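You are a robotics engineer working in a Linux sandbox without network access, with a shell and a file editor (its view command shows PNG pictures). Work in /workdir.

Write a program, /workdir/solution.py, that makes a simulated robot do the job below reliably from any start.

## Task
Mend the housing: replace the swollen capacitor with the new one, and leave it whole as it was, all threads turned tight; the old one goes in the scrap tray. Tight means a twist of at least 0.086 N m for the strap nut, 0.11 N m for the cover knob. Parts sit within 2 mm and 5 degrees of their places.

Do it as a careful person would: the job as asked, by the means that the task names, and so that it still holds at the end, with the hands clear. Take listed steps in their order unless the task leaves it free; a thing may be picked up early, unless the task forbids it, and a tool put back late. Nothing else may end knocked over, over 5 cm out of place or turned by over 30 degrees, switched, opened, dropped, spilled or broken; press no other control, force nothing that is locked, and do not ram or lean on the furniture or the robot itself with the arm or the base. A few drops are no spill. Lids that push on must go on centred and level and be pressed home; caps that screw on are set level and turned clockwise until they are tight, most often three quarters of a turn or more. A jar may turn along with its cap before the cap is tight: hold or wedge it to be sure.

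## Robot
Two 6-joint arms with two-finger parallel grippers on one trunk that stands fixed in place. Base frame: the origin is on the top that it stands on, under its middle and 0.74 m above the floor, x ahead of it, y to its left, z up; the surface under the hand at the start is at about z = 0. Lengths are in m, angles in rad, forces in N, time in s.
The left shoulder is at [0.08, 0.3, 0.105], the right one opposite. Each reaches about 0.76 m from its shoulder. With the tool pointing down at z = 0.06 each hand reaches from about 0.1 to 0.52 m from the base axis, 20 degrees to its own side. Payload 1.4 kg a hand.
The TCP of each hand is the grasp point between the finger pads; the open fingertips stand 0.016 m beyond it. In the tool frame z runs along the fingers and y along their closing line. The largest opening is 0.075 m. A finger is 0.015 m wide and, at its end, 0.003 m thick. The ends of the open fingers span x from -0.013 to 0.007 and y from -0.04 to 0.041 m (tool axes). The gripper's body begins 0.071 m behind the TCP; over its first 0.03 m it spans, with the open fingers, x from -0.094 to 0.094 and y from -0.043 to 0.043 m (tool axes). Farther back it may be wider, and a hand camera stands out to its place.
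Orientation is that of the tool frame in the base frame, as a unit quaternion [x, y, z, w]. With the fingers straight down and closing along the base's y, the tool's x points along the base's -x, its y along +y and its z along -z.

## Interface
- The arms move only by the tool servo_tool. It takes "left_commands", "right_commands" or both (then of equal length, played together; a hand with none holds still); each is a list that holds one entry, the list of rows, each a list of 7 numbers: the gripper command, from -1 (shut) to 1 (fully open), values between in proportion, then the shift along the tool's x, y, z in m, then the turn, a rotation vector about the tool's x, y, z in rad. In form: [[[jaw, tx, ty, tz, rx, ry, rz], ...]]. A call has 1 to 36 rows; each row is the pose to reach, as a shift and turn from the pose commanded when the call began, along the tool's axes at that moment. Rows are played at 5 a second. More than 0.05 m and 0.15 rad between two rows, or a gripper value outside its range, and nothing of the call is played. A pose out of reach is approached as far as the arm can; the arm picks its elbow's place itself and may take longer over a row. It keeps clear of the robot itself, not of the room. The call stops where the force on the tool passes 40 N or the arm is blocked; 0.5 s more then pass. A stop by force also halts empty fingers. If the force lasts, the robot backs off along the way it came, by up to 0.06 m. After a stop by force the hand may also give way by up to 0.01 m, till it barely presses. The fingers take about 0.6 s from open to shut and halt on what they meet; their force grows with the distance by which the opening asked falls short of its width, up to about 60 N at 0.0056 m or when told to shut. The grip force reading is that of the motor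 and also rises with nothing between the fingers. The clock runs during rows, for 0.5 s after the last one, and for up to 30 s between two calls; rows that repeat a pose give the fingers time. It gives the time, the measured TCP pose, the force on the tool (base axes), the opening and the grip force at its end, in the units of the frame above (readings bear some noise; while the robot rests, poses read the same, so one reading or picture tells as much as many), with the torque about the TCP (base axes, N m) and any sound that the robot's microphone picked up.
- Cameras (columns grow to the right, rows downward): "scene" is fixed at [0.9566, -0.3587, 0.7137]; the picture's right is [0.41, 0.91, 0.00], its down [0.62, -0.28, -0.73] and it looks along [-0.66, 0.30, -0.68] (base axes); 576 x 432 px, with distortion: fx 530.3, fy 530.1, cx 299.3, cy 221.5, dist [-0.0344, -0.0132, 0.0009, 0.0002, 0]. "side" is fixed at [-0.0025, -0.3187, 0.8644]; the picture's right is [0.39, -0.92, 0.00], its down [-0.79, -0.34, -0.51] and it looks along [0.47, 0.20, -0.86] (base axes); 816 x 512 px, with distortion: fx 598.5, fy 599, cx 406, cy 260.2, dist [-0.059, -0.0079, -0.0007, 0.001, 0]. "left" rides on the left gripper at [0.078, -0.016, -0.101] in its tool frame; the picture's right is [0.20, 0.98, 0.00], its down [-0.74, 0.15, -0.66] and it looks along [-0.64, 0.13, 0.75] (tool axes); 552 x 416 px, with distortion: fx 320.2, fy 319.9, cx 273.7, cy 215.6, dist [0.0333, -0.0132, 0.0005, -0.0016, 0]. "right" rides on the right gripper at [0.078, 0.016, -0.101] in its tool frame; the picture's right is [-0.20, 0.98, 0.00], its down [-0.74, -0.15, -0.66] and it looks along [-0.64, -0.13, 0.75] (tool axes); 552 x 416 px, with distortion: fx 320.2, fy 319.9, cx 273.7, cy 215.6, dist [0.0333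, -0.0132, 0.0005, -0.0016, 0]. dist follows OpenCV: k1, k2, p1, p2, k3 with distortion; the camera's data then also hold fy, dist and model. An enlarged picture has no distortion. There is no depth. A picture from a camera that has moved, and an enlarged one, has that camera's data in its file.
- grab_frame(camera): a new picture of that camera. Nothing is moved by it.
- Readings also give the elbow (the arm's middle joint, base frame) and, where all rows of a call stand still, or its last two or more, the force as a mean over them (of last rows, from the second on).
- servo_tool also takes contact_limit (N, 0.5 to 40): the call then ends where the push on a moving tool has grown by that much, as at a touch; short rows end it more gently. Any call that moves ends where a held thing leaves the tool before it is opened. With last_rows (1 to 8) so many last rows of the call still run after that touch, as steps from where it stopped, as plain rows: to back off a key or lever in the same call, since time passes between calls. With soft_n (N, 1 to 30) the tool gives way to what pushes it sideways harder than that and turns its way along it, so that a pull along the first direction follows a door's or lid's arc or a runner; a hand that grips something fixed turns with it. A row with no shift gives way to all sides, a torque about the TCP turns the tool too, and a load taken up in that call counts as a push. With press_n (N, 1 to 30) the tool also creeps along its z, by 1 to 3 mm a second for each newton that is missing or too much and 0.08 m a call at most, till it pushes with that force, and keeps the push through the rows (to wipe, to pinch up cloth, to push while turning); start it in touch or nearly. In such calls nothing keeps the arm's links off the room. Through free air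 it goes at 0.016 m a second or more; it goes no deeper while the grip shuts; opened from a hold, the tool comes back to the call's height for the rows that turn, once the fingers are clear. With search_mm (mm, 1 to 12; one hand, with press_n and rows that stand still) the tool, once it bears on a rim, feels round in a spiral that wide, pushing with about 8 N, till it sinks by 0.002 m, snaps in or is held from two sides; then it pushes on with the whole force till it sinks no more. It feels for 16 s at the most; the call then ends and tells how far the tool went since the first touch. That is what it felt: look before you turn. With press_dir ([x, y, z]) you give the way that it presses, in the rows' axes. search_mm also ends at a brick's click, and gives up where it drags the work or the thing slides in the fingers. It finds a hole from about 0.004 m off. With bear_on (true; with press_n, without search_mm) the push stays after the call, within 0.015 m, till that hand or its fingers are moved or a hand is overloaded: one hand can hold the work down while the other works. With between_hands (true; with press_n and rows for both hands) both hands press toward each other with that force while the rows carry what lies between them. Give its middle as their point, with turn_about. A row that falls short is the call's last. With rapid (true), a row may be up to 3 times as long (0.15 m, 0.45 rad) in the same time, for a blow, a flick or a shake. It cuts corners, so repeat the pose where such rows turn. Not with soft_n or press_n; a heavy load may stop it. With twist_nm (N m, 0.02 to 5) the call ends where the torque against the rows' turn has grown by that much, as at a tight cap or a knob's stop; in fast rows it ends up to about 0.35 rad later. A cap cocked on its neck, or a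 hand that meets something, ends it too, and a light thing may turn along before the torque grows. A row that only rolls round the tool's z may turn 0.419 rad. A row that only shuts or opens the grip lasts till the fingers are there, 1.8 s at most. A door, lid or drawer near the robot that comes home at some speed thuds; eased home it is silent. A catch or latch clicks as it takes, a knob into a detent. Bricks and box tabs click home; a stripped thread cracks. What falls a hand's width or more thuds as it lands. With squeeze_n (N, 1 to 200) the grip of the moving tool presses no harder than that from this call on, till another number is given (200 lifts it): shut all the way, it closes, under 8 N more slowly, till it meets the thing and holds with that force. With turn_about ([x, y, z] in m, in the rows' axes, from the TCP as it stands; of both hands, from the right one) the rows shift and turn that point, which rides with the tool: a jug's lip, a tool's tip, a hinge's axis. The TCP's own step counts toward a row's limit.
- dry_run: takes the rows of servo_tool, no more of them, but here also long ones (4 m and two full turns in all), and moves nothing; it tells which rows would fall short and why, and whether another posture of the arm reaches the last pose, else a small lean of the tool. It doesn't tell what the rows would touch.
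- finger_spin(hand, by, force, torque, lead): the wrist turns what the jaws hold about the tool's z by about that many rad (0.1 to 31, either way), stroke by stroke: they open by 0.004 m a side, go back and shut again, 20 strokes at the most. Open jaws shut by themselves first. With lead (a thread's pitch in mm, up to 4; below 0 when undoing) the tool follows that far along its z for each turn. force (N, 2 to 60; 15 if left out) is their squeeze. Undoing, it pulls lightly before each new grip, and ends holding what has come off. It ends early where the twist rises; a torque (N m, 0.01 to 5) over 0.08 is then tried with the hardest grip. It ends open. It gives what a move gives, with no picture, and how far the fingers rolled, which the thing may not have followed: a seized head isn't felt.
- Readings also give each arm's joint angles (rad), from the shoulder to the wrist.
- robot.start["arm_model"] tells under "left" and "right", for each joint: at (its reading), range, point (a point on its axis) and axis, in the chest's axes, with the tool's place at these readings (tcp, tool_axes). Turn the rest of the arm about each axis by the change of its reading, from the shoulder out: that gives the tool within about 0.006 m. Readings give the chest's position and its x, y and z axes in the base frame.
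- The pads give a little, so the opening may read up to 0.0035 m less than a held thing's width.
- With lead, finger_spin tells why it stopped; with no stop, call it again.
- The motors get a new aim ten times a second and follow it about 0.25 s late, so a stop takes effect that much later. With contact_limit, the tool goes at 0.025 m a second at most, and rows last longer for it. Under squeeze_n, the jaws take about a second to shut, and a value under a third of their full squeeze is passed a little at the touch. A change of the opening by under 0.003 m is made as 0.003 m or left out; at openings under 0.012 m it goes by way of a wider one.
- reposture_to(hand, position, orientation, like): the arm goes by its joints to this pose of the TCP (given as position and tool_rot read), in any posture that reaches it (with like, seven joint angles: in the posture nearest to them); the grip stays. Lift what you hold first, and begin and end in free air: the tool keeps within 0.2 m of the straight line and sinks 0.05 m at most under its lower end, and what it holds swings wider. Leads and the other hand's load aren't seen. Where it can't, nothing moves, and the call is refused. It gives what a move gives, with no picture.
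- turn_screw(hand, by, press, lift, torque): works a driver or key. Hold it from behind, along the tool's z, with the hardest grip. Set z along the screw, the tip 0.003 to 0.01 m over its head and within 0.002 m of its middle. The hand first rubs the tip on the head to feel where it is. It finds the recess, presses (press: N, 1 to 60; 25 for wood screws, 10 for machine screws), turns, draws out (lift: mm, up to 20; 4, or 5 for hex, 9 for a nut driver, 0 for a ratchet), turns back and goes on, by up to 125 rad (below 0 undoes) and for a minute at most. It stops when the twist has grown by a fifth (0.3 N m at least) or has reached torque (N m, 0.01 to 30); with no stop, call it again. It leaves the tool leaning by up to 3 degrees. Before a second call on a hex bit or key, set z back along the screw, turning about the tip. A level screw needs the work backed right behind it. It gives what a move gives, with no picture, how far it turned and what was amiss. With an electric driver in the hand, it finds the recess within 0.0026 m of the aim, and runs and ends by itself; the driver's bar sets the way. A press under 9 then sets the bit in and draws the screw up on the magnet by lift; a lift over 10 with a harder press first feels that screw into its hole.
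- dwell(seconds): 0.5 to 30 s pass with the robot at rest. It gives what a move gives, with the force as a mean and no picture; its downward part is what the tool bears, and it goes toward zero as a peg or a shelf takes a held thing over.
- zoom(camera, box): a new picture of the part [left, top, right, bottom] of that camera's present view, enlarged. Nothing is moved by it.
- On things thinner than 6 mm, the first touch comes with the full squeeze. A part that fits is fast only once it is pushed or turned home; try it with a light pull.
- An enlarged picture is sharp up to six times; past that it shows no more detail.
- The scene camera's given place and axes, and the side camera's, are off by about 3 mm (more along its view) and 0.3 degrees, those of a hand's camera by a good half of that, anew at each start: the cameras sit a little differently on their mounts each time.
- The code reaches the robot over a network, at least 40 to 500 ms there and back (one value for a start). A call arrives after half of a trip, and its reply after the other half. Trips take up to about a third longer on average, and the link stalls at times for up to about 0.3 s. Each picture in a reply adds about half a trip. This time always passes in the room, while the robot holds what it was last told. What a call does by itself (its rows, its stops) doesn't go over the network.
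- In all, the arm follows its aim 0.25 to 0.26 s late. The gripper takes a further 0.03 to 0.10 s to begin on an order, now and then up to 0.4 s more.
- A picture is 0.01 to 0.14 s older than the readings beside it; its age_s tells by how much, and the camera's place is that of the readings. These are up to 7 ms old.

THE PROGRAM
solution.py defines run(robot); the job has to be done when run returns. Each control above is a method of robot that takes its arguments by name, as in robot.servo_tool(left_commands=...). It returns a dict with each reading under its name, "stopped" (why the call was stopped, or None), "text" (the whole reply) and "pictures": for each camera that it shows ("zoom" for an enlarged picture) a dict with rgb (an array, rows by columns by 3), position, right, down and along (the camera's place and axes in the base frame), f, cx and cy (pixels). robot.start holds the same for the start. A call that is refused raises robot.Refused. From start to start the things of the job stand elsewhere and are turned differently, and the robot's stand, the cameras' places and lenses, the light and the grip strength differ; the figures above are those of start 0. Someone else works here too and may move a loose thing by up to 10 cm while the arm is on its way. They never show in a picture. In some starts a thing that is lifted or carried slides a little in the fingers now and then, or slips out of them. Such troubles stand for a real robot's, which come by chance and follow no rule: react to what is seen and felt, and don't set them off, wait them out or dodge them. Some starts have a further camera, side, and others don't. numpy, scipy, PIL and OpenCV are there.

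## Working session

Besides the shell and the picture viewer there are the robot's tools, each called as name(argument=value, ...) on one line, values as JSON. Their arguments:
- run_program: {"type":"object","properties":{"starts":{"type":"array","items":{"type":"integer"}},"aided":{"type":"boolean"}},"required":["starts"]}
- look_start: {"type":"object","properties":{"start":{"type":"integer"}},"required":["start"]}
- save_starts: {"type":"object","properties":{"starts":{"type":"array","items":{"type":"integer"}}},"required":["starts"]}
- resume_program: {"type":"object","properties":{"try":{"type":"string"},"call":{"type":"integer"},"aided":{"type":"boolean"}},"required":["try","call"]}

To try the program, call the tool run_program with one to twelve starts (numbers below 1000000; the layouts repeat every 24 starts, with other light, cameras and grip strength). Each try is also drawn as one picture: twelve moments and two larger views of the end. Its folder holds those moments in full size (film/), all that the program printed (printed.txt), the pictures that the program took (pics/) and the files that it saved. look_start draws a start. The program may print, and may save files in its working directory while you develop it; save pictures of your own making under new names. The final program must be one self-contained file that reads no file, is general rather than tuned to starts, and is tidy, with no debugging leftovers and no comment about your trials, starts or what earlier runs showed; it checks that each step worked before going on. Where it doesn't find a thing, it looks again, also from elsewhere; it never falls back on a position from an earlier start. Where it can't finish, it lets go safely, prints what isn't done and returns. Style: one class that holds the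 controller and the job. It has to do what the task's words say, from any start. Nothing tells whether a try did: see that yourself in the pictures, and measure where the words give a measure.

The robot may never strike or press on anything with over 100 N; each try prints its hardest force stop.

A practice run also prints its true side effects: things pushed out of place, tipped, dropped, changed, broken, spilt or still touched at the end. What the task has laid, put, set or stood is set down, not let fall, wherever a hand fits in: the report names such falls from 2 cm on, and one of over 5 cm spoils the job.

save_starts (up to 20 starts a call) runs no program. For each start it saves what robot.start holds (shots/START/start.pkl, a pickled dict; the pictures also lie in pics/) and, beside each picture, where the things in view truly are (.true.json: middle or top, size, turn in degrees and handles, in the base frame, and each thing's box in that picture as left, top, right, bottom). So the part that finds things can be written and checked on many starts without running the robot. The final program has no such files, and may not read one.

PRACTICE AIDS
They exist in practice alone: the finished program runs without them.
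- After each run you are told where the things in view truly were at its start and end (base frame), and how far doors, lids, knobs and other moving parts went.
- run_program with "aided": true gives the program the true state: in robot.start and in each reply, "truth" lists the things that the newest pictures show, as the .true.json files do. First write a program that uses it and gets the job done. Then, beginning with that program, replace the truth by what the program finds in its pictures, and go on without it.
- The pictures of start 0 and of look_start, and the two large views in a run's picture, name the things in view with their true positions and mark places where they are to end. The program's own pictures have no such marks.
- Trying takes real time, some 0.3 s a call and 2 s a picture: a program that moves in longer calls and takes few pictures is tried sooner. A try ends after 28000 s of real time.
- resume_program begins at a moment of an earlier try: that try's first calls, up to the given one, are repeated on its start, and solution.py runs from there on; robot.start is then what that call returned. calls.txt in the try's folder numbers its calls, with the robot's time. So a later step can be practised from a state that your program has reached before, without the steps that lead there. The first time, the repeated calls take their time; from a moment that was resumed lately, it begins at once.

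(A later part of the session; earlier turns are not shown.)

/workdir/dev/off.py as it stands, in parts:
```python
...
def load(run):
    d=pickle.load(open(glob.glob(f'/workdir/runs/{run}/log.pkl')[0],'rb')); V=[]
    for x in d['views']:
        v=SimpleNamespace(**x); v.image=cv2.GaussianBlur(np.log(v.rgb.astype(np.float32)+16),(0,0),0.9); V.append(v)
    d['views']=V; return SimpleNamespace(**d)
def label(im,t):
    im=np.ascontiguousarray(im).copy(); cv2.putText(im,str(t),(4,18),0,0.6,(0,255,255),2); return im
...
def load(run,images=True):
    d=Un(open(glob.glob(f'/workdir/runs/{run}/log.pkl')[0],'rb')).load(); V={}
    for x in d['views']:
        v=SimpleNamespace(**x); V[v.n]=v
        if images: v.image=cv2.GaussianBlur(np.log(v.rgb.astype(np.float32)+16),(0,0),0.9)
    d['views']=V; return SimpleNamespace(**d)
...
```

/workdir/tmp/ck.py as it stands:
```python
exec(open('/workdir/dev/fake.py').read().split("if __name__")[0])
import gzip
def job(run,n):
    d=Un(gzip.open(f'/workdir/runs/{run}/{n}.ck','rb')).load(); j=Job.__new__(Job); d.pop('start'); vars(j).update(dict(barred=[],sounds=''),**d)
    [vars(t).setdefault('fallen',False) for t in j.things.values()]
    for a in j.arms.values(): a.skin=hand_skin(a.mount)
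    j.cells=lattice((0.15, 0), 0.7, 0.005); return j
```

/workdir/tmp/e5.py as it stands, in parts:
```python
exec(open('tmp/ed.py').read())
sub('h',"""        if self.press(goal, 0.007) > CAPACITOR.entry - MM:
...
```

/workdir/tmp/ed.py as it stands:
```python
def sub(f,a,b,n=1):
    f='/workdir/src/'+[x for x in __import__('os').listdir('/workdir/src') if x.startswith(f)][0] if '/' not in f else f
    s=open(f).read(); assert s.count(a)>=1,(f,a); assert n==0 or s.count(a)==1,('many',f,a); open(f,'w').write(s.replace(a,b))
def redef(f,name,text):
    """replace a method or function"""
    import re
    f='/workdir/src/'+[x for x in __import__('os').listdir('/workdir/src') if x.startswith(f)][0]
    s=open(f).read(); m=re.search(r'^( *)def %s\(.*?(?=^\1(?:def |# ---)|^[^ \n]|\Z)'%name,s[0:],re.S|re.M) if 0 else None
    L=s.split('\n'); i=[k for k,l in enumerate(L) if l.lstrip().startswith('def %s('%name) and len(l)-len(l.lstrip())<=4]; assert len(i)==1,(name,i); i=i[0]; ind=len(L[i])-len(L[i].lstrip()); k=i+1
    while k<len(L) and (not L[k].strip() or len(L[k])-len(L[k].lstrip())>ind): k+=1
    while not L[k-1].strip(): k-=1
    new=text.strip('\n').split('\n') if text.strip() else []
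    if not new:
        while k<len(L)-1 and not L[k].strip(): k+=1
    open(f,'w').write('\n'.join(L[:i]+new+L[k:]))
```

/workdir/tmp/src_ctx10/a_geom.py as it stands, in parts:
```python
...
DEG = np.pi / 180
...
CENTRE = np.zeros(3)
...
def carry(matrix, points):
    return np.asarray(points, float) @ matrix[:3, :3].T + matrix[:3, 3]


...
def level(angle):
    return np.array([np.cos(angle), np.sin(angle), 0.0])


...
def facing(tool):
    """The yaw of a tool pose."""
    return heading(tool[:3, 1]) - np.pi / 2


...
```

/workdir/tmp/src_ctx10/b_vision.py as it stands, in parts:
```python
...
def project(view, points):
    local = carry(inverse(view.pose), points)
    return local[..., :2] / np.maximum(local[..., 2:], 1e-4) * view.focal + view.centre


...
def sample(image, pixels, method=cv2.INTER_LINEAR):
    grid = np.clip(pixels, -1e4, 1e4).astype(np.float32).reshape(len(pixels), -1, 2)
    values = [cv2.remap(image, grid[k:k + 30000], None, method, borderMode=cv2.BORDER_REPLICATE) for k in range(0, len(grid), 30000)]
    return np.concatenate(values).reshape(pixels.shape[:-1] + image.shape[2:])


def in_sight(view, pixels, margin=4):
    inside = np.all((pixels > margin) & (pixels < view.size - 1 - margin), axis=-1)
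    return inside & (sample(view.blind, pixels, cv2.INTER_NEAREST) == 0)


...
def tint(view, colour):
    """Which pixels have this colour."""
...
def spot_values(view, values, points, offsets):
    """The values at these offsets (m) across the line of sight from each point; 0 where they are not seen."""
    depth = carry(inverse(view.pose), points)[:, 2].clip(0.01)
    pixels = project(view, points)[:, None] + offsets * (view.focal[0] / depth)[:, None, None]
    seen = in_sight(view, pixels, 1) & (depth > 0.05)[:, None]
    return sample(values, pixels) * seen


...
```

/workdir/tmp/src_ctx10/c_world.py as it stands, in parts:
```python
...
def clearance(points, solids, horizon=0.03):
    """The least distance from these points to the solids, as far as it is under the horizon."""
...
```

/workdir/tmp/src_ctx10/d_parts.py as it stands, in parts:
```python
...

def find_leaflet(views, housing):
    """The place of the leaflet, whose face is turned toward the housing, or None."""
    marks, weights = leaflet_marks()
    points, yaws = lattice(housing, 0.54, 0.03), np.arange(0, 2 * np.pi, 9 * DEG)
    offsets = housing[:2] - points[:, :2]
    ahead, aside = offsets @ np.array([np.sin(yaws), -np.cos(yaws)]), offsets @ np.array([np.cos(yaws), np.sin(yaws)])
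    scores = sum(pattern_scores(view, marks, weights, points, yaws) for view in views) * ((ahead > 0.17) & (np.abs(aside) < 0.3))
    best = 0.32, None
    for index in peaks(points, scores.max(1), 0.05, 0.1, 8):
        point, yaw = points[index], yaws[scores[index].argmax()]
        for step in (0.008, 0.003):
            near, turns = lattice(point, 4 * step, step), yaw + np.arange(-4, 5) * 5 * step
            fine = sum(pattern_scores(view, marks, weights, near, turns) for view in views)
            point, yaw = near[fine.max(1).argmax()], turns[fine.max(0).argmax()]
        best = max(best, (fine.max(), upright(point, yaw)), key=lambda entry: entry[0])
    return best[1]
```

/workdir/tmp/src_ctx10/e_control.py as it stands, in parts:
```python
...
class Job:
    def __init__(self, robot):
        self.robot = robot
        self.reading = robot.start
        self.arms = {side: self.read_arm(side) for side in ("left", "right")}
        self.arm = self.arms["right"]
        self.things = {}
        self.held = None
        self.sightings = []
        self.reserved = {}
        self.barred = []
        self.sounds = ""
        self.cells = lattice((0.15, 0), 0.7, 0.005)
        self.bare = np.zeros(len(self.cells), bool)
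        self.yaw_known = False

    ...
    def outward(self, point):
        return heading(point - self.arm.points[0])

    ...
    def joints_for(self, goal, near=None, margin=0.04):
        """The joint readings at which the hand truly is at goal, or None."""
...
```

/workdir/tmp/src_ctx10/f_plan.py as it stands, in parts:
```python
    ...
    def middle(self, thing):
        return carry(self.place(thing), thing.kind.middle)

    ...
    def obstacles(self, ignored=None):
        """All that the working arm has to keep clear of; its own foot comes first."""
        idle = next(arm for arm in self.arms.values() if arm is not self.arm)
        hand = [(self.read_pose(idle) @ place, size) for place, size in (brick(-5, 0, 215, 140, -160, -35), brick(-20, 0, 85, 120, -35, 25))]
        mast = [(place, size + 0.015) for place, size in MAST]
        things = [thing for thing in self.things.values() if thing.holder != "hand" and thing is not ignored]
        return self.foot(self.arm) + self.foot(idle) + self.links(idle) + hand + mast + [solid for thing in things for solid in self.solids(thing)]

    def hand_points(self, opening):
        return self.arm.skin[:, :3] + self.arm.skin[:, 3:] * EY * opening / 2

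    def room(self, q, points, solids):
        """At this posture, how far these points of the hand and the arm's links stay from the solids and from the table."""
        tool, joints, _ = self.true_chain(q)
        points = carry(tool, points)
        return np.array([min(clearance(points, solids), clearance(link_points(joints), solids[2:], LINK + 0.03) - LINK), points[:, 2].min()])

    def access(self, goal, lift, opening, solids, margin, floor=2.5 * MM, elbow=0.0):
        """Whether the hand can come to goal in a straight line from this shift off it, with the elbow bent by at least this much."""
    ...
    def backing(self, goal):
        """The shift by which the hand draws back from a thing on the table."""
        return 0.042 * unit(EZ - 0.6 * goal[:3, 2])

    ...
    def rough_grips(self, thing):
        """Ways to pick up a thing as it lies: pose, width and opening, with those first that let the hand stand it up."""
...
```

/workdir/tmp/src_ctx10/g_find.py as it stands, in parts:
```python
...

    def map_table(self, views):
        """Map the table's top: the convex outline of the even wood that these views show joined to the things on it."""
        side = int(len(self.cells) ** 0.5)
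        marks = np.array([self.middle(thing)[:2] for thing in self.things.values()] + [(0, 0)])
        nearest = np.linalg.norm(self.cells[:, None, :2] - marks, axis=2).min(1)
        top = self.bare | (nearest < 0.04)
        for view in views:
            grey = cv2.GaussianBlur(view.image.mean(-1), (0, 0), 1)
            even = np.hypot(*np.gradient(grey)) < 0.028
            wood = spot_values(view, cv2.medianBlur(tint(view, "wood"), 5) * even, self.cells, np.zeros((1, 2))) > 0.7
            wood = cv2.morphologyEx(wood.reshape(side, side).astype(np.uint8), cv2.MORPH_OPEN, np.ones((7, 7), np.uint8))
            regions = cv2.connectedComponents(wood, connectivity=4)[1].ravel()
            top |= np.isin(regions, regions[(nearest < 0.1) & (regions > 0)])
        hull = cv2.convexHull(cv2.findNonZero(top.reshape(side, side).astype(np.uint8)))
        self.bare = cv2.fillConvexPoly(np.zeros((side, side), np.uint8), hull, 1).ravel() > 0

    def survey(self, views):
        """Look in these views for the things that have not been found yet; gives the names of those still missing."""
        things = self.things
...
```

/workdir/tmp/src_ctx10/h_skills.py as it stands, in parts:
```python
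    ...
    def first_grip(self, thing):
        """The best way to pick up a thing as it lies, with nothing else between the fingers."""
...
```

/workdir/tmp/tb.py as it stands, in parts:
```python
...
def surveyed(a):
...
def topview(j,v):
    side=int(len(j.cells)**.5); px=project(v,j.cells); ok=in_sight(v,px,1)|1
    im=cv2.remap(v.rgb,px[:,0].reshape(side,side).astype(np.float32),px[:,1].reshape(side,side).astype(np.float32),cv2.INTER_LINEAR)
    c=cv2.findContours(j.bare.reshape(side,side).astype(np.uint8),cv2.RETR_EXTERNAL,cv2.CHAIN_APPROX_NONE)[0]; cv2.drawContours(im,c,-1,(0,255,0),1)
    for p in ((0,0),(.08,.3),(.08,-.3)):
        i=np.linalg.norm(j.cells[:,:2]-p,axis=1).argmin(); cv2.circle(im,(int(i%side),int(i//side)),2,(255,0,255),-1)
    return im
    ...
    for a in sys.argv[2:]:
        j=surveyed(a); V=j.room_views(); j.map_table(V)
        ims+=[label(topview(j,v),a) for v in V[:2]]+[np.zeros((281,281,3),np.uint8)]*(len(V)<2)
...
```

View /workdir/tmp/a.png

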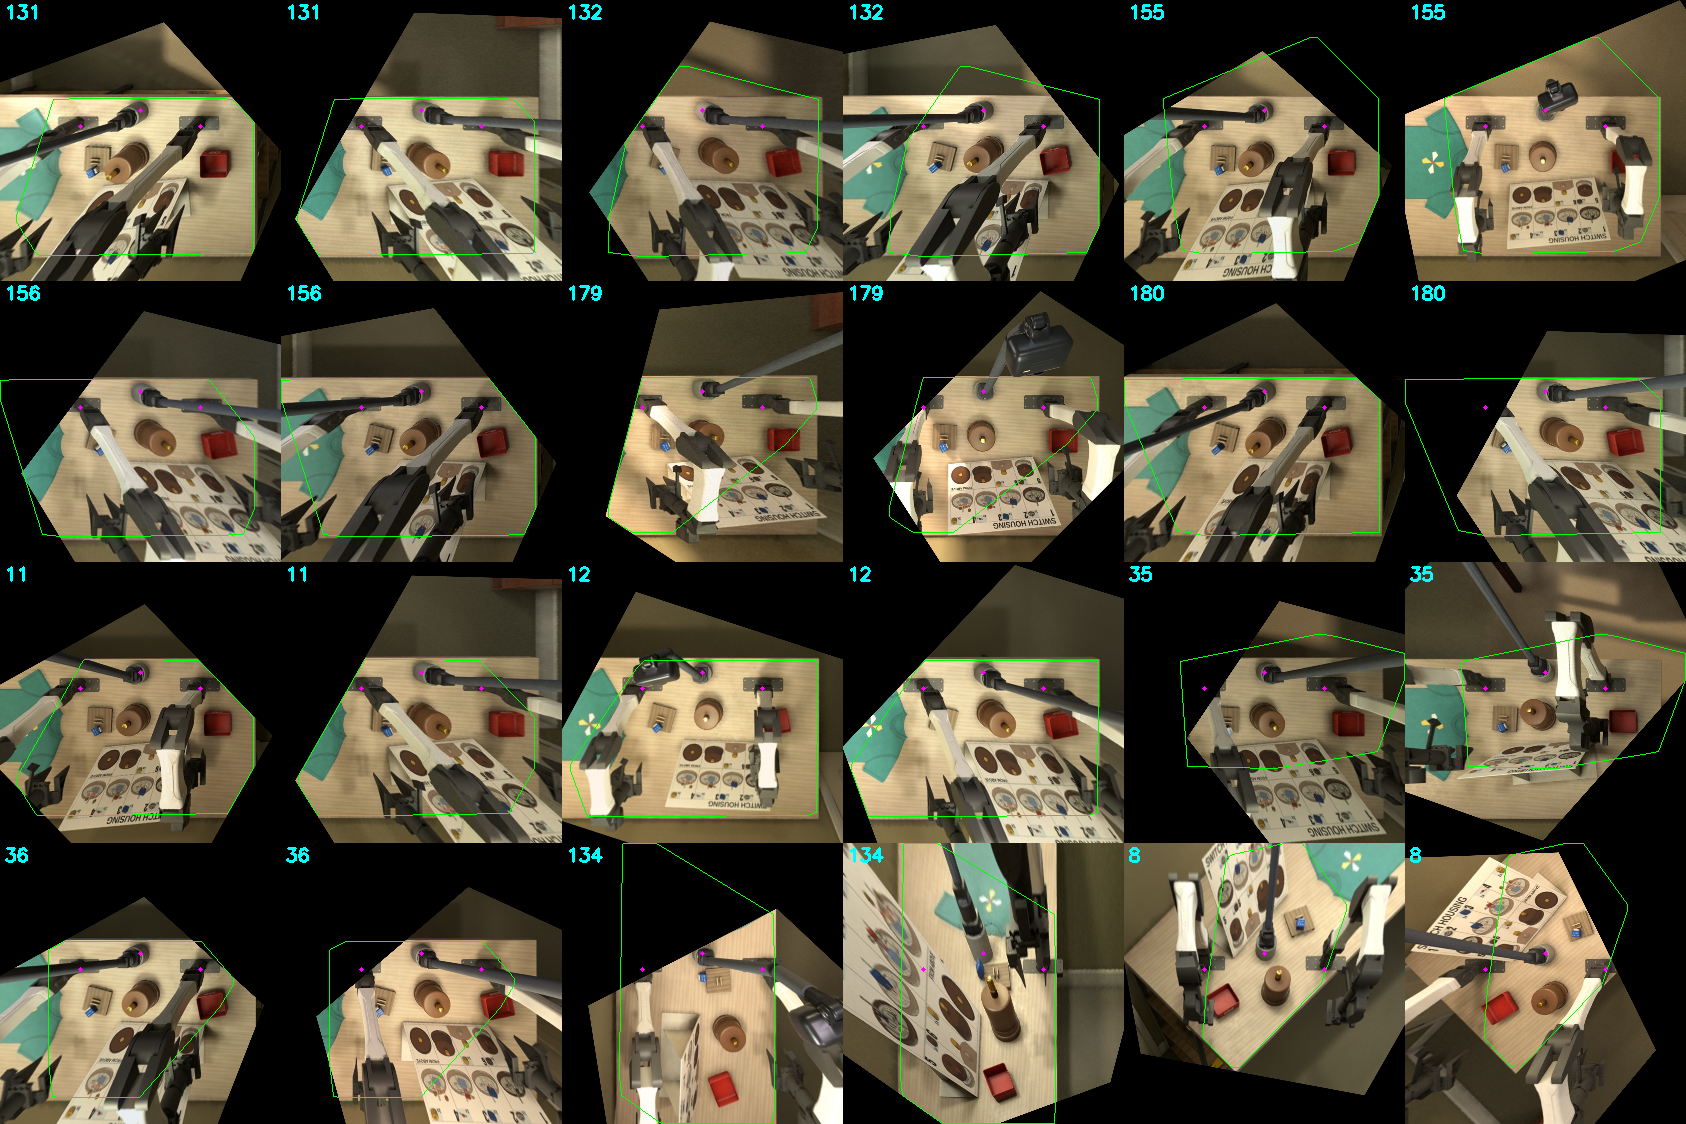

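```bash
cd /workdir; cat dev/off.py | head -40; grep -n "def lattice" -A8 src/*.py; grep -n "def sample" -A10 src/b_vision.py; grep -n "def in_sight" -A8 src/b_vision.py; grep -n "def make_view" -A16 src/b_vision.py; grep -n "def wrap" -A4 src/a_geom.py
cat > tmp/p1.py <<'E'
exec(open('/workdir/tmp/ck.py').read())
j=job('044_start131',4); d=load('044_start131',False); t=j.things['new capacitor']
S=[s for s in d.sights if s['fn']=='sight']; t.local=S[2]['after']; j.bare=j.bare
print(j.arm.side,'cap',j.middle(t)*1e3,'up',t.local[:3,2],'out',j.outward(j.middle(t)))
g,w,o=j.first_grip(t); print('grip lean',np.arccos(-g[2,2])/DEG,'slant',np.arccos(g[:3,2]@-t.local[:3,2])/DEG,'facing',facing(g))
solids=j.obstacles()
for g,w,o in j.rough_grips(t)[:14]:
    pts=carry(g,j.hand_points(o)); q=j.joints_for(g)
    print('lean %.0f facing %.2f'%(np.arccos(-g[2,2])/DEG,facing(g)),'low %.1f'%(pts[:,2].min()*1e3),'clear %.1f'%(clearance(pts,solids)*1e3),None if q is None else (q.round(2),j.room(q,j.hand_points(o),solids)*1e3), j.access(g,j.backing(g),o,solids,.002))
E
python3 tmp/p1.py
```

```text
"""offline helpers: exec(open('dev/off.py').read())"""
import sys,pickle,glob,json,time
exec(''.join(open(f).read() for f in sorted(glob.glob('/workdir/src/[a-d]_*.py'))))
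np.set_printoptions(precision=2, suppress=True, linewidth=170)
def toolof(rd,h): return pose(rd[h+'_position'],Rotation.from_quat(rd[h+'_tool_rot']).as_matrix())
def blindfingers(v,M,gap,grow=0.002):
    for s in finger_solids(gap):
        P=carry(M,s); L=carry(inverse(v.pose),P)
        paint(v,v.blind,P,grow*v.focal[0]/0.13)
def draw(v,shape=None,place=None,s=2,col=(0,255,0),im=None,blind=True):
    if im is None:
        im=v.rgb.copy()
        if blind: im[v.blind>0]=(im[v.blind>0]*0.7+[40,0,40]).astype(np.uint8)
        im=cv2.resize(im,None,fx=s,fy=s,interpolation=cv2.INTER_CUBIC)
    if shape is not None:
        for u in trace(v,shape,place)[1]: cv2.circle(im,tuple(np.round(((u+.5)*s-.5)*16).astype(int)),14,col,-1,cv2.LINE_AA,4)
    return im
def mont(ims,n,f='/workdir/tmp/a.png',scale=1):
    h=max(i.shape[0] for i in ims); w=max(i.shape[1] for i in ims)
    M=np.zeros((h*((len(ims)+n-1)//n),w*n,3),np.uint8)
    for k,i in enumerate(ims): M[k//n*h:k//n*h+i.shape[0],k%n*w:k%n*w+i.shape[1]]=i
    if scale!=1: M=cv2.resize(M,None,fx=scale,fy=scale,interpolation=cv2.INTER_AREA)
    cv2.imwrite(f,M[...,::-1])
def tune(items,shape,PD,keys,spread,its=4,reach=.0008,sd=1.0):
    """items: list of [view,place]; refines PD and the places"""
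    P0=dict(PD)
    for it in range(its):
        n=len(keys); A=np.eye(n)/sd**2; b=np.array([P0[k]-PD[k] for k in keys])/sd**2; back=[]; allg=[]
        for v,pl in items:
            rates,gaps,cl,gr=measure_edges(v,shape,pl,reach); X0=trace(v,shape,pl)[0]; D=[]
            H=np.zeros((n+6,n+6)); r=np.zeros(n+6)
            for k in keys:
                PD[k]+=1e-5; X1=trace(v,shape,pl)[0]; PD[k]-=1e-5
                if len(X1)!=len(X0) or len(gaps)==0: break
                D.append(((X1-X0)*rates[:,:3]).sum(1)/1e-5)
            else:
                no=np.hypot(.4*gr,.0001); Jm=np.c_[np.array(D).T,rates]; w=cl/(1+(gaps/no/2)**2)**2/no**2/4
                H=Jm.T@(Jm*w[:,None]); r=Jm.T@(gaps*w); allg.append(gaps[cl>.5])
            H[n:,n:]+=np.diag(1/np.square(spread)); Hi=np.linalg.inv(H[n:,n:]); K=H[:n,n:]@Hi
            A+=H[:n,:n]-K@H[n:,:n]; b+=r[:n]-K@r[n:]; back.append((Hi,H[n:,:n],r[n:]))
src/b_vision.py:304:def lattice(centre, reach, step):
src/b_vision.py-305-    steps = np.arange(-reach, reach + step / 2, step)
src/b_vision.py-306-    return np.stack(np.meshgrid(steps + centre[0], steps + centre[1], [0.0], indexing="ij"), -1).reshape(-1, 3)
src/b_vision.py-307-
src/b_vision.py-308-
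src/b_vision.py-309-def pattern_scores(view, marks, weights, points, yaws):
src/b_vision.py-310-    """How well a pattern of dark and light marks fits the view, at each of these points and turns."""
src/b_vision.py-311-    if not hasattr(view, "ink"):
src/b_vision.py-312-        grey = view.image.mean(-1)
30:def sample(image, pixels, method=cv2.INTER_LINEAR):
31-    grid = np.clip(pixels, -1e4, 1e4).astype(np.float32).reshape(len(pixels), -1, 2)
32-    values = [cv2.remap(image, grid[k:k + 30000], None, method, borderMode=cv2.BORDER_REPLICATE) for k in range(0, len(grid), 30000)]
33-    return np.concatenate(values).reshape(pixels.shape[:-1] + image.shape[2:])
34-
35-
36-def in_sight(view, pixels, margin=4):
37-    inside = np.all((pixels > margin) & (pixels < view.size - 1 - margin), axis=-1)
38-    return inside & (sample(view.blind, pixels, cv2.INTER_NEAREST) == 0)
39-
40-
36:def in_sight(view, pixels, margin=4):
37-    inside = np.all((pixels > margin) & (pixels < view.size - 1 - margin), axis=-1)
38-    return inside & (sample(view.blind, pixels, cv2.INTER_NEAREST) == 0)
39-
40-
41-def paint(view, mask, points, grow=0):
42-    """Mark the convex outline of these points in a mask of the view."""
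43-    hull = cv2.convexHull(np.clip(project(view, points), -2e4, 2e4).round().astype(np.int32))
44-    cv2.fillConvexPoly(mask, hull, 1)
4:def make_view(picture):
5-    """A picture without distortion, with its camera's pose and lens."""
6-    rgb = picture["rgb"]
7-    focal = np.array([picture["f"], picture.get("fy", picture["f"])], float)
8-    centre = np.array([picture["cx"], picture["cy"]], float)
9-    if picture.get("dist") is not None:
10-        lens = np.array([[focal[0], 0, centre[0]], [0, focal[1], centre[1]], [0, 0, 1]])
11-        rgb = cv2.undistort(rgb, lens, np.asarray(picture["dist"], float))
12-    axes = Rotation.from_matrix(np.array([picture["right"], picture["down"], picture["along"]]).T).as_matrix()
13-    image = cv2.GaussianBlur(np.log(rgb.astype(np.float32) + 16), (0, 0), 0.9)
14-    return SimpleNamespace(rgb=rgb, image=image, focal=focal, centre=centre, size=np.array(rgb.shape[1::-1]),
15-                           pose=pose(picture["position"], axes), blind=np.zeros(rgb.shape[:2], np.uint8))
16-
17-
18-def project(view, points):
19-    local = carry(inverse(view.pose), points)
20-    return local[..., :2] / np.maximum(local[..., 2:], 1e-4) * view.focal + view.centre
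72:def wrap(angle, period=2 * np.pi):
73-    return (angle + period / 2) % period - period / 2
74-
75-
76-def upright(position, yaw=0.0):Traceback (most recent call last):
  File "/workdir/tmp/p1.py", line 3, in <module>
    S=[s for s in d.sights if s['fn']=='sight']; t.local=S[2]['after']; j.bare=j.bare
                              ~^^^^^^
TypeError: 'types.SimpleNamespace' object is not subscriptable
```

```bash
cd /workdir; sed -i "s/s\['fn'\]/s.fn/; s/S\[2\]\['after'\]/S[2].after/" tmp/p1.py; python3 tmp/p1.py
```

```text
left cap [159.51  69.29   8.81] up [ 0.4  -0.92 -0.01] out -1.163944732619648
grip lean 28.001265093578205 slant 118.61133894246896 facing -1.162559027033597
lean 51 facing -4.30 low 1.8 clear -26.4 None False
lean 53 facing -4.30 low -0.5 clear -29.9 None False
lean 49 facing -4.30 low 1.8 clear -29.0 None False
lean 56 facing -4.30 low -8.8 clear -29.0 None False
lean 51 facing -4.30 low 4.8 clear -28.0 None False
lean 58 facing -4.30 low -14.3 clear -29.9 None False
lean 53 facing -4.30 low 2.5 clear -27.1 None False
lean 49 facing -4.30 low 4.8 clear -28.0 None False
lean 56 facing -4.30 low -5.8 clear -28.0 None False
lean 51 facing -4.30 low 7.8 clear -29.0 None False
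lean 58 facing -4.30 low -11.3 clear -29.7 None False
lean 53 facing -4.30 low 5.5 clear -27.1 None False
lean 49 facing -4.30 low 7.8 clear -26.7 None False
lean 56 facing -4.30 low -2.8 clear -29.7 None False
```

```bash
cd /workdir; sed -n 48,258p src/b_vision.py; sed -n 72,110p src/a_geom.py
```

```text
# An outline is an array of rows: point, tangent, outward direction, polarity (1: brighter outside, 0: either).

def edge(start, end, outward, polarity=0, spacing=1.5 * MM):
    start, end = np.asarray(start, float), np.asarray(end, float)
    count = max(2, int(np.linalg.norm(end - start) / spacing + 0.37))
    points = start + (end - start) * (np.arange(count)[:, None] + 0.5) / count
    return np.c_[points, np.tile(np.r_[unit(end - start), unit(outward), polarity], (count, 1))]


def ring(centre, radius, eye, count, polarity=0, side="all", rounding=0.0):
    """A level circle: all of it, its 'near' or 'far' half, or the 'brow' of a rounded upper edge."""
    angles = (np.arange(count) + 0.5) / count * 2 * np.pi
    out = np.c_[np.cos(angles), np.sin(angles), 0 * angles]
    along = np.cross(EZ, out)
    points = np.asarray(centre, float) + radius * out
    sight = unit(eye - points)
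    toward = (sight * out).sum(1)
    if side == "brow":
        out = unit(np.cross(along, sight))
        points = points + rounding * out
    keep = {"all": toward > -2, "near": toward > 0.04, "far": toward < -0.04, "brow": toward < 0.0}[side]
    return np.c_[points, along, out, np.full(count, polarity)][keep]


def flanks(centre, radius, low, high, eye, polarity=0, spacing=1.5 * MM):
    """The two sides of an upright cylinder."""
    offset = eye[:2] - centre[:2]
    if np.linalg.norm(offset) < 1.05 * radius:
        return np.zeros((0, 10))
    spread = np.arccos(radius / np.linalg.norm(offset))
    sides = [level(heading(offset) + sign * spread) for sign in (1, -1)]
    foot = np.r_[centre[:2], 0]
    return np.vstack([edge(foot + radius * out + low * EZ, foot + radius * out + high * EZ, out, polarity, spacing) for out in sides])


def barrel(radius, low, high, eye, count, rounding=0.0):
    """An upright cylinder whose upper edge may be rounded."""
    parts = [flanks(np.zeros(3), radius, low + 0.5 * MM, high - rounding - 0.5 * MM, eye, 0, MM)]
    for height, up, soft in ((low, -1, 0.0), (high, 1, rounding)):
        rim = ring(EZ * (height - up * soft), radius - soft, eye, count)
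        sight = unit(eye - rim[:, :3])
        side, end = (sight * rim[:, 6:9]).sum(1) > 0, up * sight[:, 2] > 0
        out = unit(np.cross(rim[:, 3:6], sight))
        rim[:, 6:9] = out * np.where((out * (rim[:, 6:9] + up * EZ)).sum(1) < 0, -1, 1)[:, None]
        rim[:, :3] += soft * rim[:, 6:9]
        parts.append(rim[side != end if soft else side | end])
    return np.vstack(parts)


def oblong(centre, length, width, corner, spacing=MM):
    """The straight sides of a level rectangle, short of its corners."""
    sides = [(sign * across * breadth / 2, along * (span / 2 - corner))
             for along, across, span, breadth in ((EX, EY, length, width), (EY, EX, width, length)) for sign in (1, -1)]
    return np.vstack([edge(centre + out - reach, centre + out + reach, out, 0, spacing) for out, reach in sides])


def block(place, size, eye, polarity=0, rounding=0.0, creases=False, spacing=1.5 * MM):
    """The contour of a box with rounded edges, centred at place; with creases, also the edges between seen faces."""
    half, local = np.asarray(size) / 2, carry(inverse(place), eye)
    parts = [np.zeros((0, 10))]
    for along in range(3):
        for signs in ((1, 1), (1, -1), (-1, 1), (-1, -1)):
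            faces = np.delete(np.eye(3), along, 0) * np.array(signs)[:, None]
            middle, reach = faces.sum(0) * (half - rounding), np.eye(3)[along] * (half[along] - rounding - 0.5 * MM)
            seen = faces @ (local - middle) > 0
            if seen.sum() == 1:
                out = unit(np.cross(reach, local - middle))
                out *= np.sign(out @ faces.sum(0))
                parts.append(edge(middle + rounding * out - reach, middle + rounding * out + reach, out, polarity, spacing))
            elif seen.all() and creases:
                out = unit(faces.sum(0))
                parts.append(edge(middle + rounding * out - reach, middle + rounding * out + reach, faces[0] - faces[1], 0, spacing))
    return placed(place, np.vstack(parts))


def placed(place, outline):
    return np.c_[carry(place, outline[:, :3]), outline[:, 3:6] @ place[:3, :3].T, outline[:, 6:9] @ place[:3, :3].T, outline[:, 9]]


def unhidden(outline, eye, cylinders=(), boxes=()):
    """The part of an outline that no upright cylinder (x, y, radius, low, high) or box (place, size) hides."""
    points = outline[:, :3]
    rays = eye - points + 1e-9
    seen = np.ones(len(points), bool)
    for x, y, radius, low, high in cylinders:
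        limits = np.sort((np.array([low, high]) - points[:, 2:]) / rays[:, 2:], axis=1).clip(0, 1)
        flat = points[:, :2] - (x, y)
        nearest = np.clip(-(flat * rays[:, :2]).sum(1) / (rays[:, :2] ** 2).sum(1), limits[:, 0], limits[:, 1])
        seen &= (limits[:, 1] <= limits[:, 0]) | (np.linalg.norm(flat + nearest[:, None] * rays[:, :2], axis=1) > radius)
    for place, size in boxes:
        local, turned = carry(inverse(place), points), rays @ place[:3, :3]
        limits = np.sort([(sign * np.asarray(size) / 2 - local) / turned for sign in (-1, 1)], axis=0)
        seen &= limits[0].max(1).clip(0, 1) >= limits[1].min(1).clip(0, 1)
    return outline[seen]


def trace(view, shape, place):
    """The visible points of a shape at this place, their pixels, their normals in the picture and polarities."""
    outline = shape(carry(inverse(place), view.pose[:3, 3]))
    points = carry(place, outline[:, :3])
    pixels = project(view, points)
    along = project(view, points + 1e-4 * outline[:, 3:6] @ place[:3, :3].T) - pixels
    out = project(view, points + 1e-4 * outline[:, 6:9] @ place[:3, :3].T) - pixels
    normals = unit(along[:, ::-1] * (1, -1))
    normals *= np.where((normals * out).sum(1) < 0, -1, 1)[:, None]
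    seen = in_sight(view, pixels) if len(pixels) else np.zeros(0, bool)
    return points[seen], pixels[seen], normals[seen], outline[seen, 9]


def edge_strength(slopes, polarity):
    """How clear an edge these colour slopes make, from 0 to 1."""
    size = np.sqrt((slopes ** 2).mean(-1))
    size = np.where(polarity * slopes.mean(-1) < 0, 0, size)
    return size / (size + 0.05)


def measure_edges(view, shape, place, reach):
    """For each point of the shape, how far the nearest clear edge lies (m), and how a nudge of the shape changes that."""
    points, pixels, normals, polarity = trace(view, shape, place)
    if len(points) < 3:
        return np.zeros((0, 6)), np.zeros(0), np.zeros(0), np.zeros(0)
    local = carry(inverse(view.pose), points)
    grain = local[:, 2] / view.focal[0]
    steps = np.arange(-1, 1.001, 1 / np.ceil(max(2.5, reach / np.median(grain)) * 1.5))
    span = np.maximum(2.5, reach / grain)
    line = pixels[:, None] + (steps * span[:, None])[..., None] * normals[:, None]
    sideways = normals[:, None, ::-1] * (1, -1)
    profile = sum(sample(view.image, line + k * sideways, cv2.INTER_CUBIC) for k in (-2, -0.7, 0.7, 2)) / 4
    spacing = span * (steps[1] - steps[0])
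    strength = edge_strength(np.gradient(profile, axis=1) / spacing[:, None, None], polarity[:, None])
    left, middle, right = strength[:, :-2], strength[:, 1:-1], strength[:, 2:]
    crests = np.where((middle >= left) & (middle > right), middle * (1 - 0.4 * steps[1:-1] ** 2), 0)
    rows, best = np.arange(len(points)), crests.argmax(1)
    left, middle, right = left[rows, best], middle[rows, best], right[rows, best]
    fine = np.clip(0.5 * (left - right) / np.minimum(left - 2 * middle + right, -1e-9), -0.5, 0.5)
    gaps = (steps[best + 1] * span + fine * spacing) * grain
    rates = np.c_[normals, -(normals * local[:, :2]).sum(1) / local[:, 2]] @ view.pose[:3, :3].T
    rates = np.c_[rates, np.cross(points - place[:3, 3], rates)]
    return rates, gaps, np.clip((crests[rows, best] - 0.15) / 0.3, 0, 1), grain


def fit_shape(views, shape, place, spread, reaches, prior=None):
    """Refine a shape's place by the edges in these views; spread is the doubt about each of its six freedoms."""
    prior = place if prior is None else prior
    stiffness = np.diag(1 / np.square(spread))
    information, support, count = np.zeros((6, 6)), 0.0, 0
    for reach in reaches:
        rates, gaps, clarity, grain = map(np.concatenate, zip(*(measure_edges(view, shape, place, reach) for view in views)))
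        count = len(gaps)
        if count < 6:
            break
        noise = np.hypot(np.hypot(0.4 * grain, 0.08 * MM), reach / 12)
        step = np.zeros(6)
        for tolerance in (8, 4, 2.5, 2, 2):
            agreement = 1 / (1 + ((gaps - rates @ step) / (tolerance * noise)) ** 2) ** 2
            weighted = rates.T * (clarity * agreement / noise ** 2) / 4
            information = weighted @ rates
            step = np.linalg.solve(information + stiffness, weighted @ gaps + stiffness @ difference(prior, place))
        place = nudged(place, step)
        support = (clarity * (np.abs(gaps - rates @ step) < 3 * noise)).mean()
    return SimpleNamespace(place=place, information=information, support=support, count=count)


def shift_scores(view, shape, place, shifts, blur=1.0):
    """How well the shape's outline meets edges when it is moved in the picture by each of these pixel shifts."""
    _, pixels, normals, polarity = trace(view, shape, place)
    if len(pixels) < 6:
        return np.zeros(len(shifts))
    cache = view.__dict__.setdefault("slopes", {})
    if blur not in cache:
        soft = cv2.GaussianBlur(view.image, (0, 0), blur)
        cache[blur] = [cv2.Sobel(soft, cv2.CV_32F, dx, 1 - dx) * np.float32(np.hypot(1, blur) / 8) for dx in (1, 0)]
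    moved = pixels[:, None] + shifts
    slopes = sum(sample(part, moved) * normals[:, k, None, None].astype(np.float32) for k, part in enumerate(cache[blur]))
    return edge_strength(slopes, polarity[:, None]).sum(0) / (len(pixels) + 10)


def slide_shape(view, shape, place, reach, count=12):
    """Slide a shape across the line of sight to where its outline meets the most edges; gives place and score."""
    grain = carry(inverse(view.pose), place[:3, 3])[2] / view.focal[0]
    steps = np.linspace(-1, 1, 2 * count + 1) * reach / grain
    shifts = np.stack(np.meshgrid(steps, steps), -1).reshape(-1, 2)
    scores = shift_scores(view, shape, place, shifts, max(1.0, round(0.5 * (steps[1] - steps[0]))))
    return shifted(place, view.pose[:3, :2] @ shifts[scores.argmax()] * grain), scores.max()


def track(view, shape, place, reach, spread):
    """The best fit of a shape that lies within reach of this place."""
    reaches = np.array([2.5, 1.5, 1, 0.7]) * MM
    starts = [place] + [slide_shape(view, shape, place, share * reach)[0] for share in (1, 0.5)]
    return max((fit_shape([view], shape, start, spread, reaches, place) for start in starts), key=lambda fit: fit.support)


def recognise(view, shape, places, reach, spread, reaches, most=6):
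    """The best fit of a shape that lies about as in one of these places; no more than most of them are tried in full."""
    slid = sorted((slide_shape(view, shape, place, reach, 8) + (place[2, 3],) for place in places), key=lambda entry: -entry[1])
    fits = []
    for place, _, height in slid[:most]:
        place = pose(back_project(view, project(view, place[:3, 3]), height), place[:3, :3])
        fits.append(fit_shape([view], shape, place, spread, reaches))
        if len(fits) >= 6 and max(fit.support for fit in fits) > 0.9:
            break
    return max(fits, key=lambda fit: fit.count * (fit.support - 0.6) if fit.support > 0.6 else fit.support - 0.6)


def scan(view, shape, place, reach):
    """The best fit of a large round thing that stands anywhere within reach of this place."""
    places = [shifted(place, point) for point in lattice(CENTRE, reach, 0.04)]
    return recognise(view, shape, places, 0.03, np.r_[0.02, 0.02, 0.003, 1e-3, 1e-3, 1e-3], np.array([8, 5, 3, 2, 1.5]) * MM)

def wrap(angle, period=2 * np.pi):
    return (angle + period / 2) % period - period / 2


def upright(position, yaw=0.0):
    return pose(position, rot(EZ * yaw))


def flattened(place):
    """The place set upright on the table."""
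    return upright(place[:3, 3] * (1, 1, 0), heading(place[:3, 0]))


def unwound(turn, before):
    """The rotation vector for the same turn that follows on from the one before."""
    return min((turn, turn - 2 * np.pi * unit(turn)), key=lambda option: np.linalg.norm(option - before))


def jaw_for(opening):
    return -1.0 if opening is None else float(np.clip(opening / 0.0375 - 1, -1, 1))


def tool_down(position, yaw, lean=0.0, toward=None):
    """A tool pose whose camera faces yaw, with the fingers leaning from the vertical toward a heading."""
    axis = level((yaw if toward is None else toward) - np.pi / 2)
    return pose(position, rot(axis * lean) @ rot(EZ * yaw) @ np.diag([-1.0, 1.0, -1.0]))


def tip_at(point, yaw, lean=0.0):
    """The tool pose that has this point between the ends of the fingers."""
    return tool_down(point, yaw, lean) @ pose(-TIP)


def facing(tool):
    """The yaw of a tool pose."""
    return heading(tool[:3, 1]) - np.pi / 2


def raising(direction):
```

```bash
cd /workdir; python3 - <<'E'
exec(open('tmp/ed.py').read())
sub('d','''def find_leaflet(''','''def within_edges(view, cells, marks):
    """Which cells of a square lattice lie on the near side of every long straight edge of the wood that passes by these marks."""
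    side, pixels = int(len(cells) ** 0.5), project(view, cells)
    top = sample(view.image, pixels).reshape(side, side, 3)
    slopes = [cv2.Sobel(top, cv2.CV_32F, dx, 1 - dx) * 125 for dx in (0, 1)]
    wood = cv2.dilate(sample(tint(view, "wood"), pixels).reshape(side, side), np.ones((5, 5)))
    edges = (cv2.Canny(*(slope.astype(np.int16) for slope in slopes), 20, 40, L2gradient=True) * wood).ravel() > 127
    edges &= in_sight(view, pixels, 8)
    slopes = np.stack(slopes, -1).reshape(-1, 3, 2)[edges]
    inside = np.ones(len(cells), bool)
    for turn in np.arange(0, 2 * np.pi, 0.4 * DEG):
        out = level(turn)
        across = np.linalg.norm(slopes @ out[:2], axis=1) > 0.96 * np.linalg.norm(slopes, axis=(1, 2))
        steps = np.arange((marks @ out).max() + 0.03, 1.1, 0.003)
        counts = np.convolve(np.histogram(cells[edges][across] @ out, steps)[0], (1, 1), "same")
        if counts.max() > 55 * np.abs(out).max():
            inside &= cells @ out < steps[counts.argmax()] + 0.005
    return inside


def find_leaflet(''')
redef('g','map_table','''
    def map_table(self, views):
        """Map the table's top: the convex outline, up to its edges, of the even wood that these views show joined to the things on it."""
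        side = int(len(self.cells) ** 0.5)
        marks = np.array([self.middle(thing) * (1, 1, 0) for thing in self.things.values()] + [CENTRE])
        nearest = np.linalg.norm(self.cells[:, None] - marks, axis=2).min(1)
        top = self.bare | (nearest < 0.04)
        for view in views:
            grey = cv2.GaussianBlur(view.image.mean(-1), (0, 0), 1)
            even = np.hypot(*np.gradient(grey)) < 0.028
            wood = spot_values(view, cv2.medianBlur(tint(view, "wood"), 5) * even, self.cells, np.zeros((1, 2))) > 0.7
            wood = cv2.morphologyEx(wood.reshape(side, side).astype(np.uint8), cv2.MORPH_OPEN, np.ones((7, 7), np.uint8))
            regions = cv2.connectedComponents(wood, connectivity=4)[1].ravel()
            top |= np.isin(regions, regions[(nearest < 0.1) & (regions > 0)])
            self.beyond |= ~within_edges(view, self.cells, marks)
        hull = cv2.convexHull(cv2.findNonZero((top & ~self.beyond).reshape(side, side).astype(np.uint8)))
        self.bare = cv2.fillConvexPoly(np.zeros((side, side), np.uint8), hull, 1).ravel() > 0
''')
sub('e','''        self.bare = np.zeros(len(self.cells), bool)
''','''        self.bare, self.beyond = np.zeros((2, len(self.cells)), bool)
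''')
E
cat >> tmp/tb.py <<'E'
E
sed -i 's/ims+=\[label(topview(j,v),a) for v in V\[:2\]\].*/ims+=[label(topview(j,max(V,key=lambda v:(in_sight(v,project(v,j.cells))*(np.linalg.norm(j.cells-[.1,0,0],axis=1)<.5)).sum())),a)]/' tmp/tb.py
(python3 tmp/tb.py 8 $(seq 0 23) > /dev/null; cp tmp/a.png tmp/b.png) & sleep 1; python3 - <<'E'
exec(open('/workdir/tmp/tb.py').read().split("if __name__=='__main__':\n    ims")[0])
for k in list(range(24,48)): surveyed(str(k))
E
wait; time python3 tmp/tb.py 7 131 132 155 156 179 180 11 12 35 36 134 8 132n 155n 35n 59 60 107 108 32 44 56 104 116 $(seq 24 27)
```

```text
Traceback (most recent call last):
  File "/workdir/tmp/tb.py", line 23, in <module>
    j=surveyed(a); V=j.room_views(); j.map_table(V)
  File "/workdir/tmp/tb.py", line 4, in surveyed
    k=int(a.rstrip('n')); r=Fake(k)
                            ~~~~^^^
  File "<string>", line 6, in __init__
FileNotFoundError: [Errno 2] No such file or directory: '/workdir/shots/108/start.pkl'

real	0m40.188s
user	0m46.646s
sys	0m0.913s
```

```bash
cd /workdir; ls shots | sort -n | tr '\n' ' ' | cut -c170-; time python3 tmp/tb.py 8 131 132 155 156 179 180 11 12 35 36 134 8 132n 155n 35n 59 60 107 32 44 56 $(seq 24 31) 33 34 37 38 39 40 41 42 43 45 46
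```

```text
 60 61 62 63 99 100 101 102 103 104 105 106 107 109 110 111 112 113 114 115 117 118 119 120 131 132 134 155 156 179 180 
real	0m37.529s
user	0m50.360s
sys	0m0.387s
```

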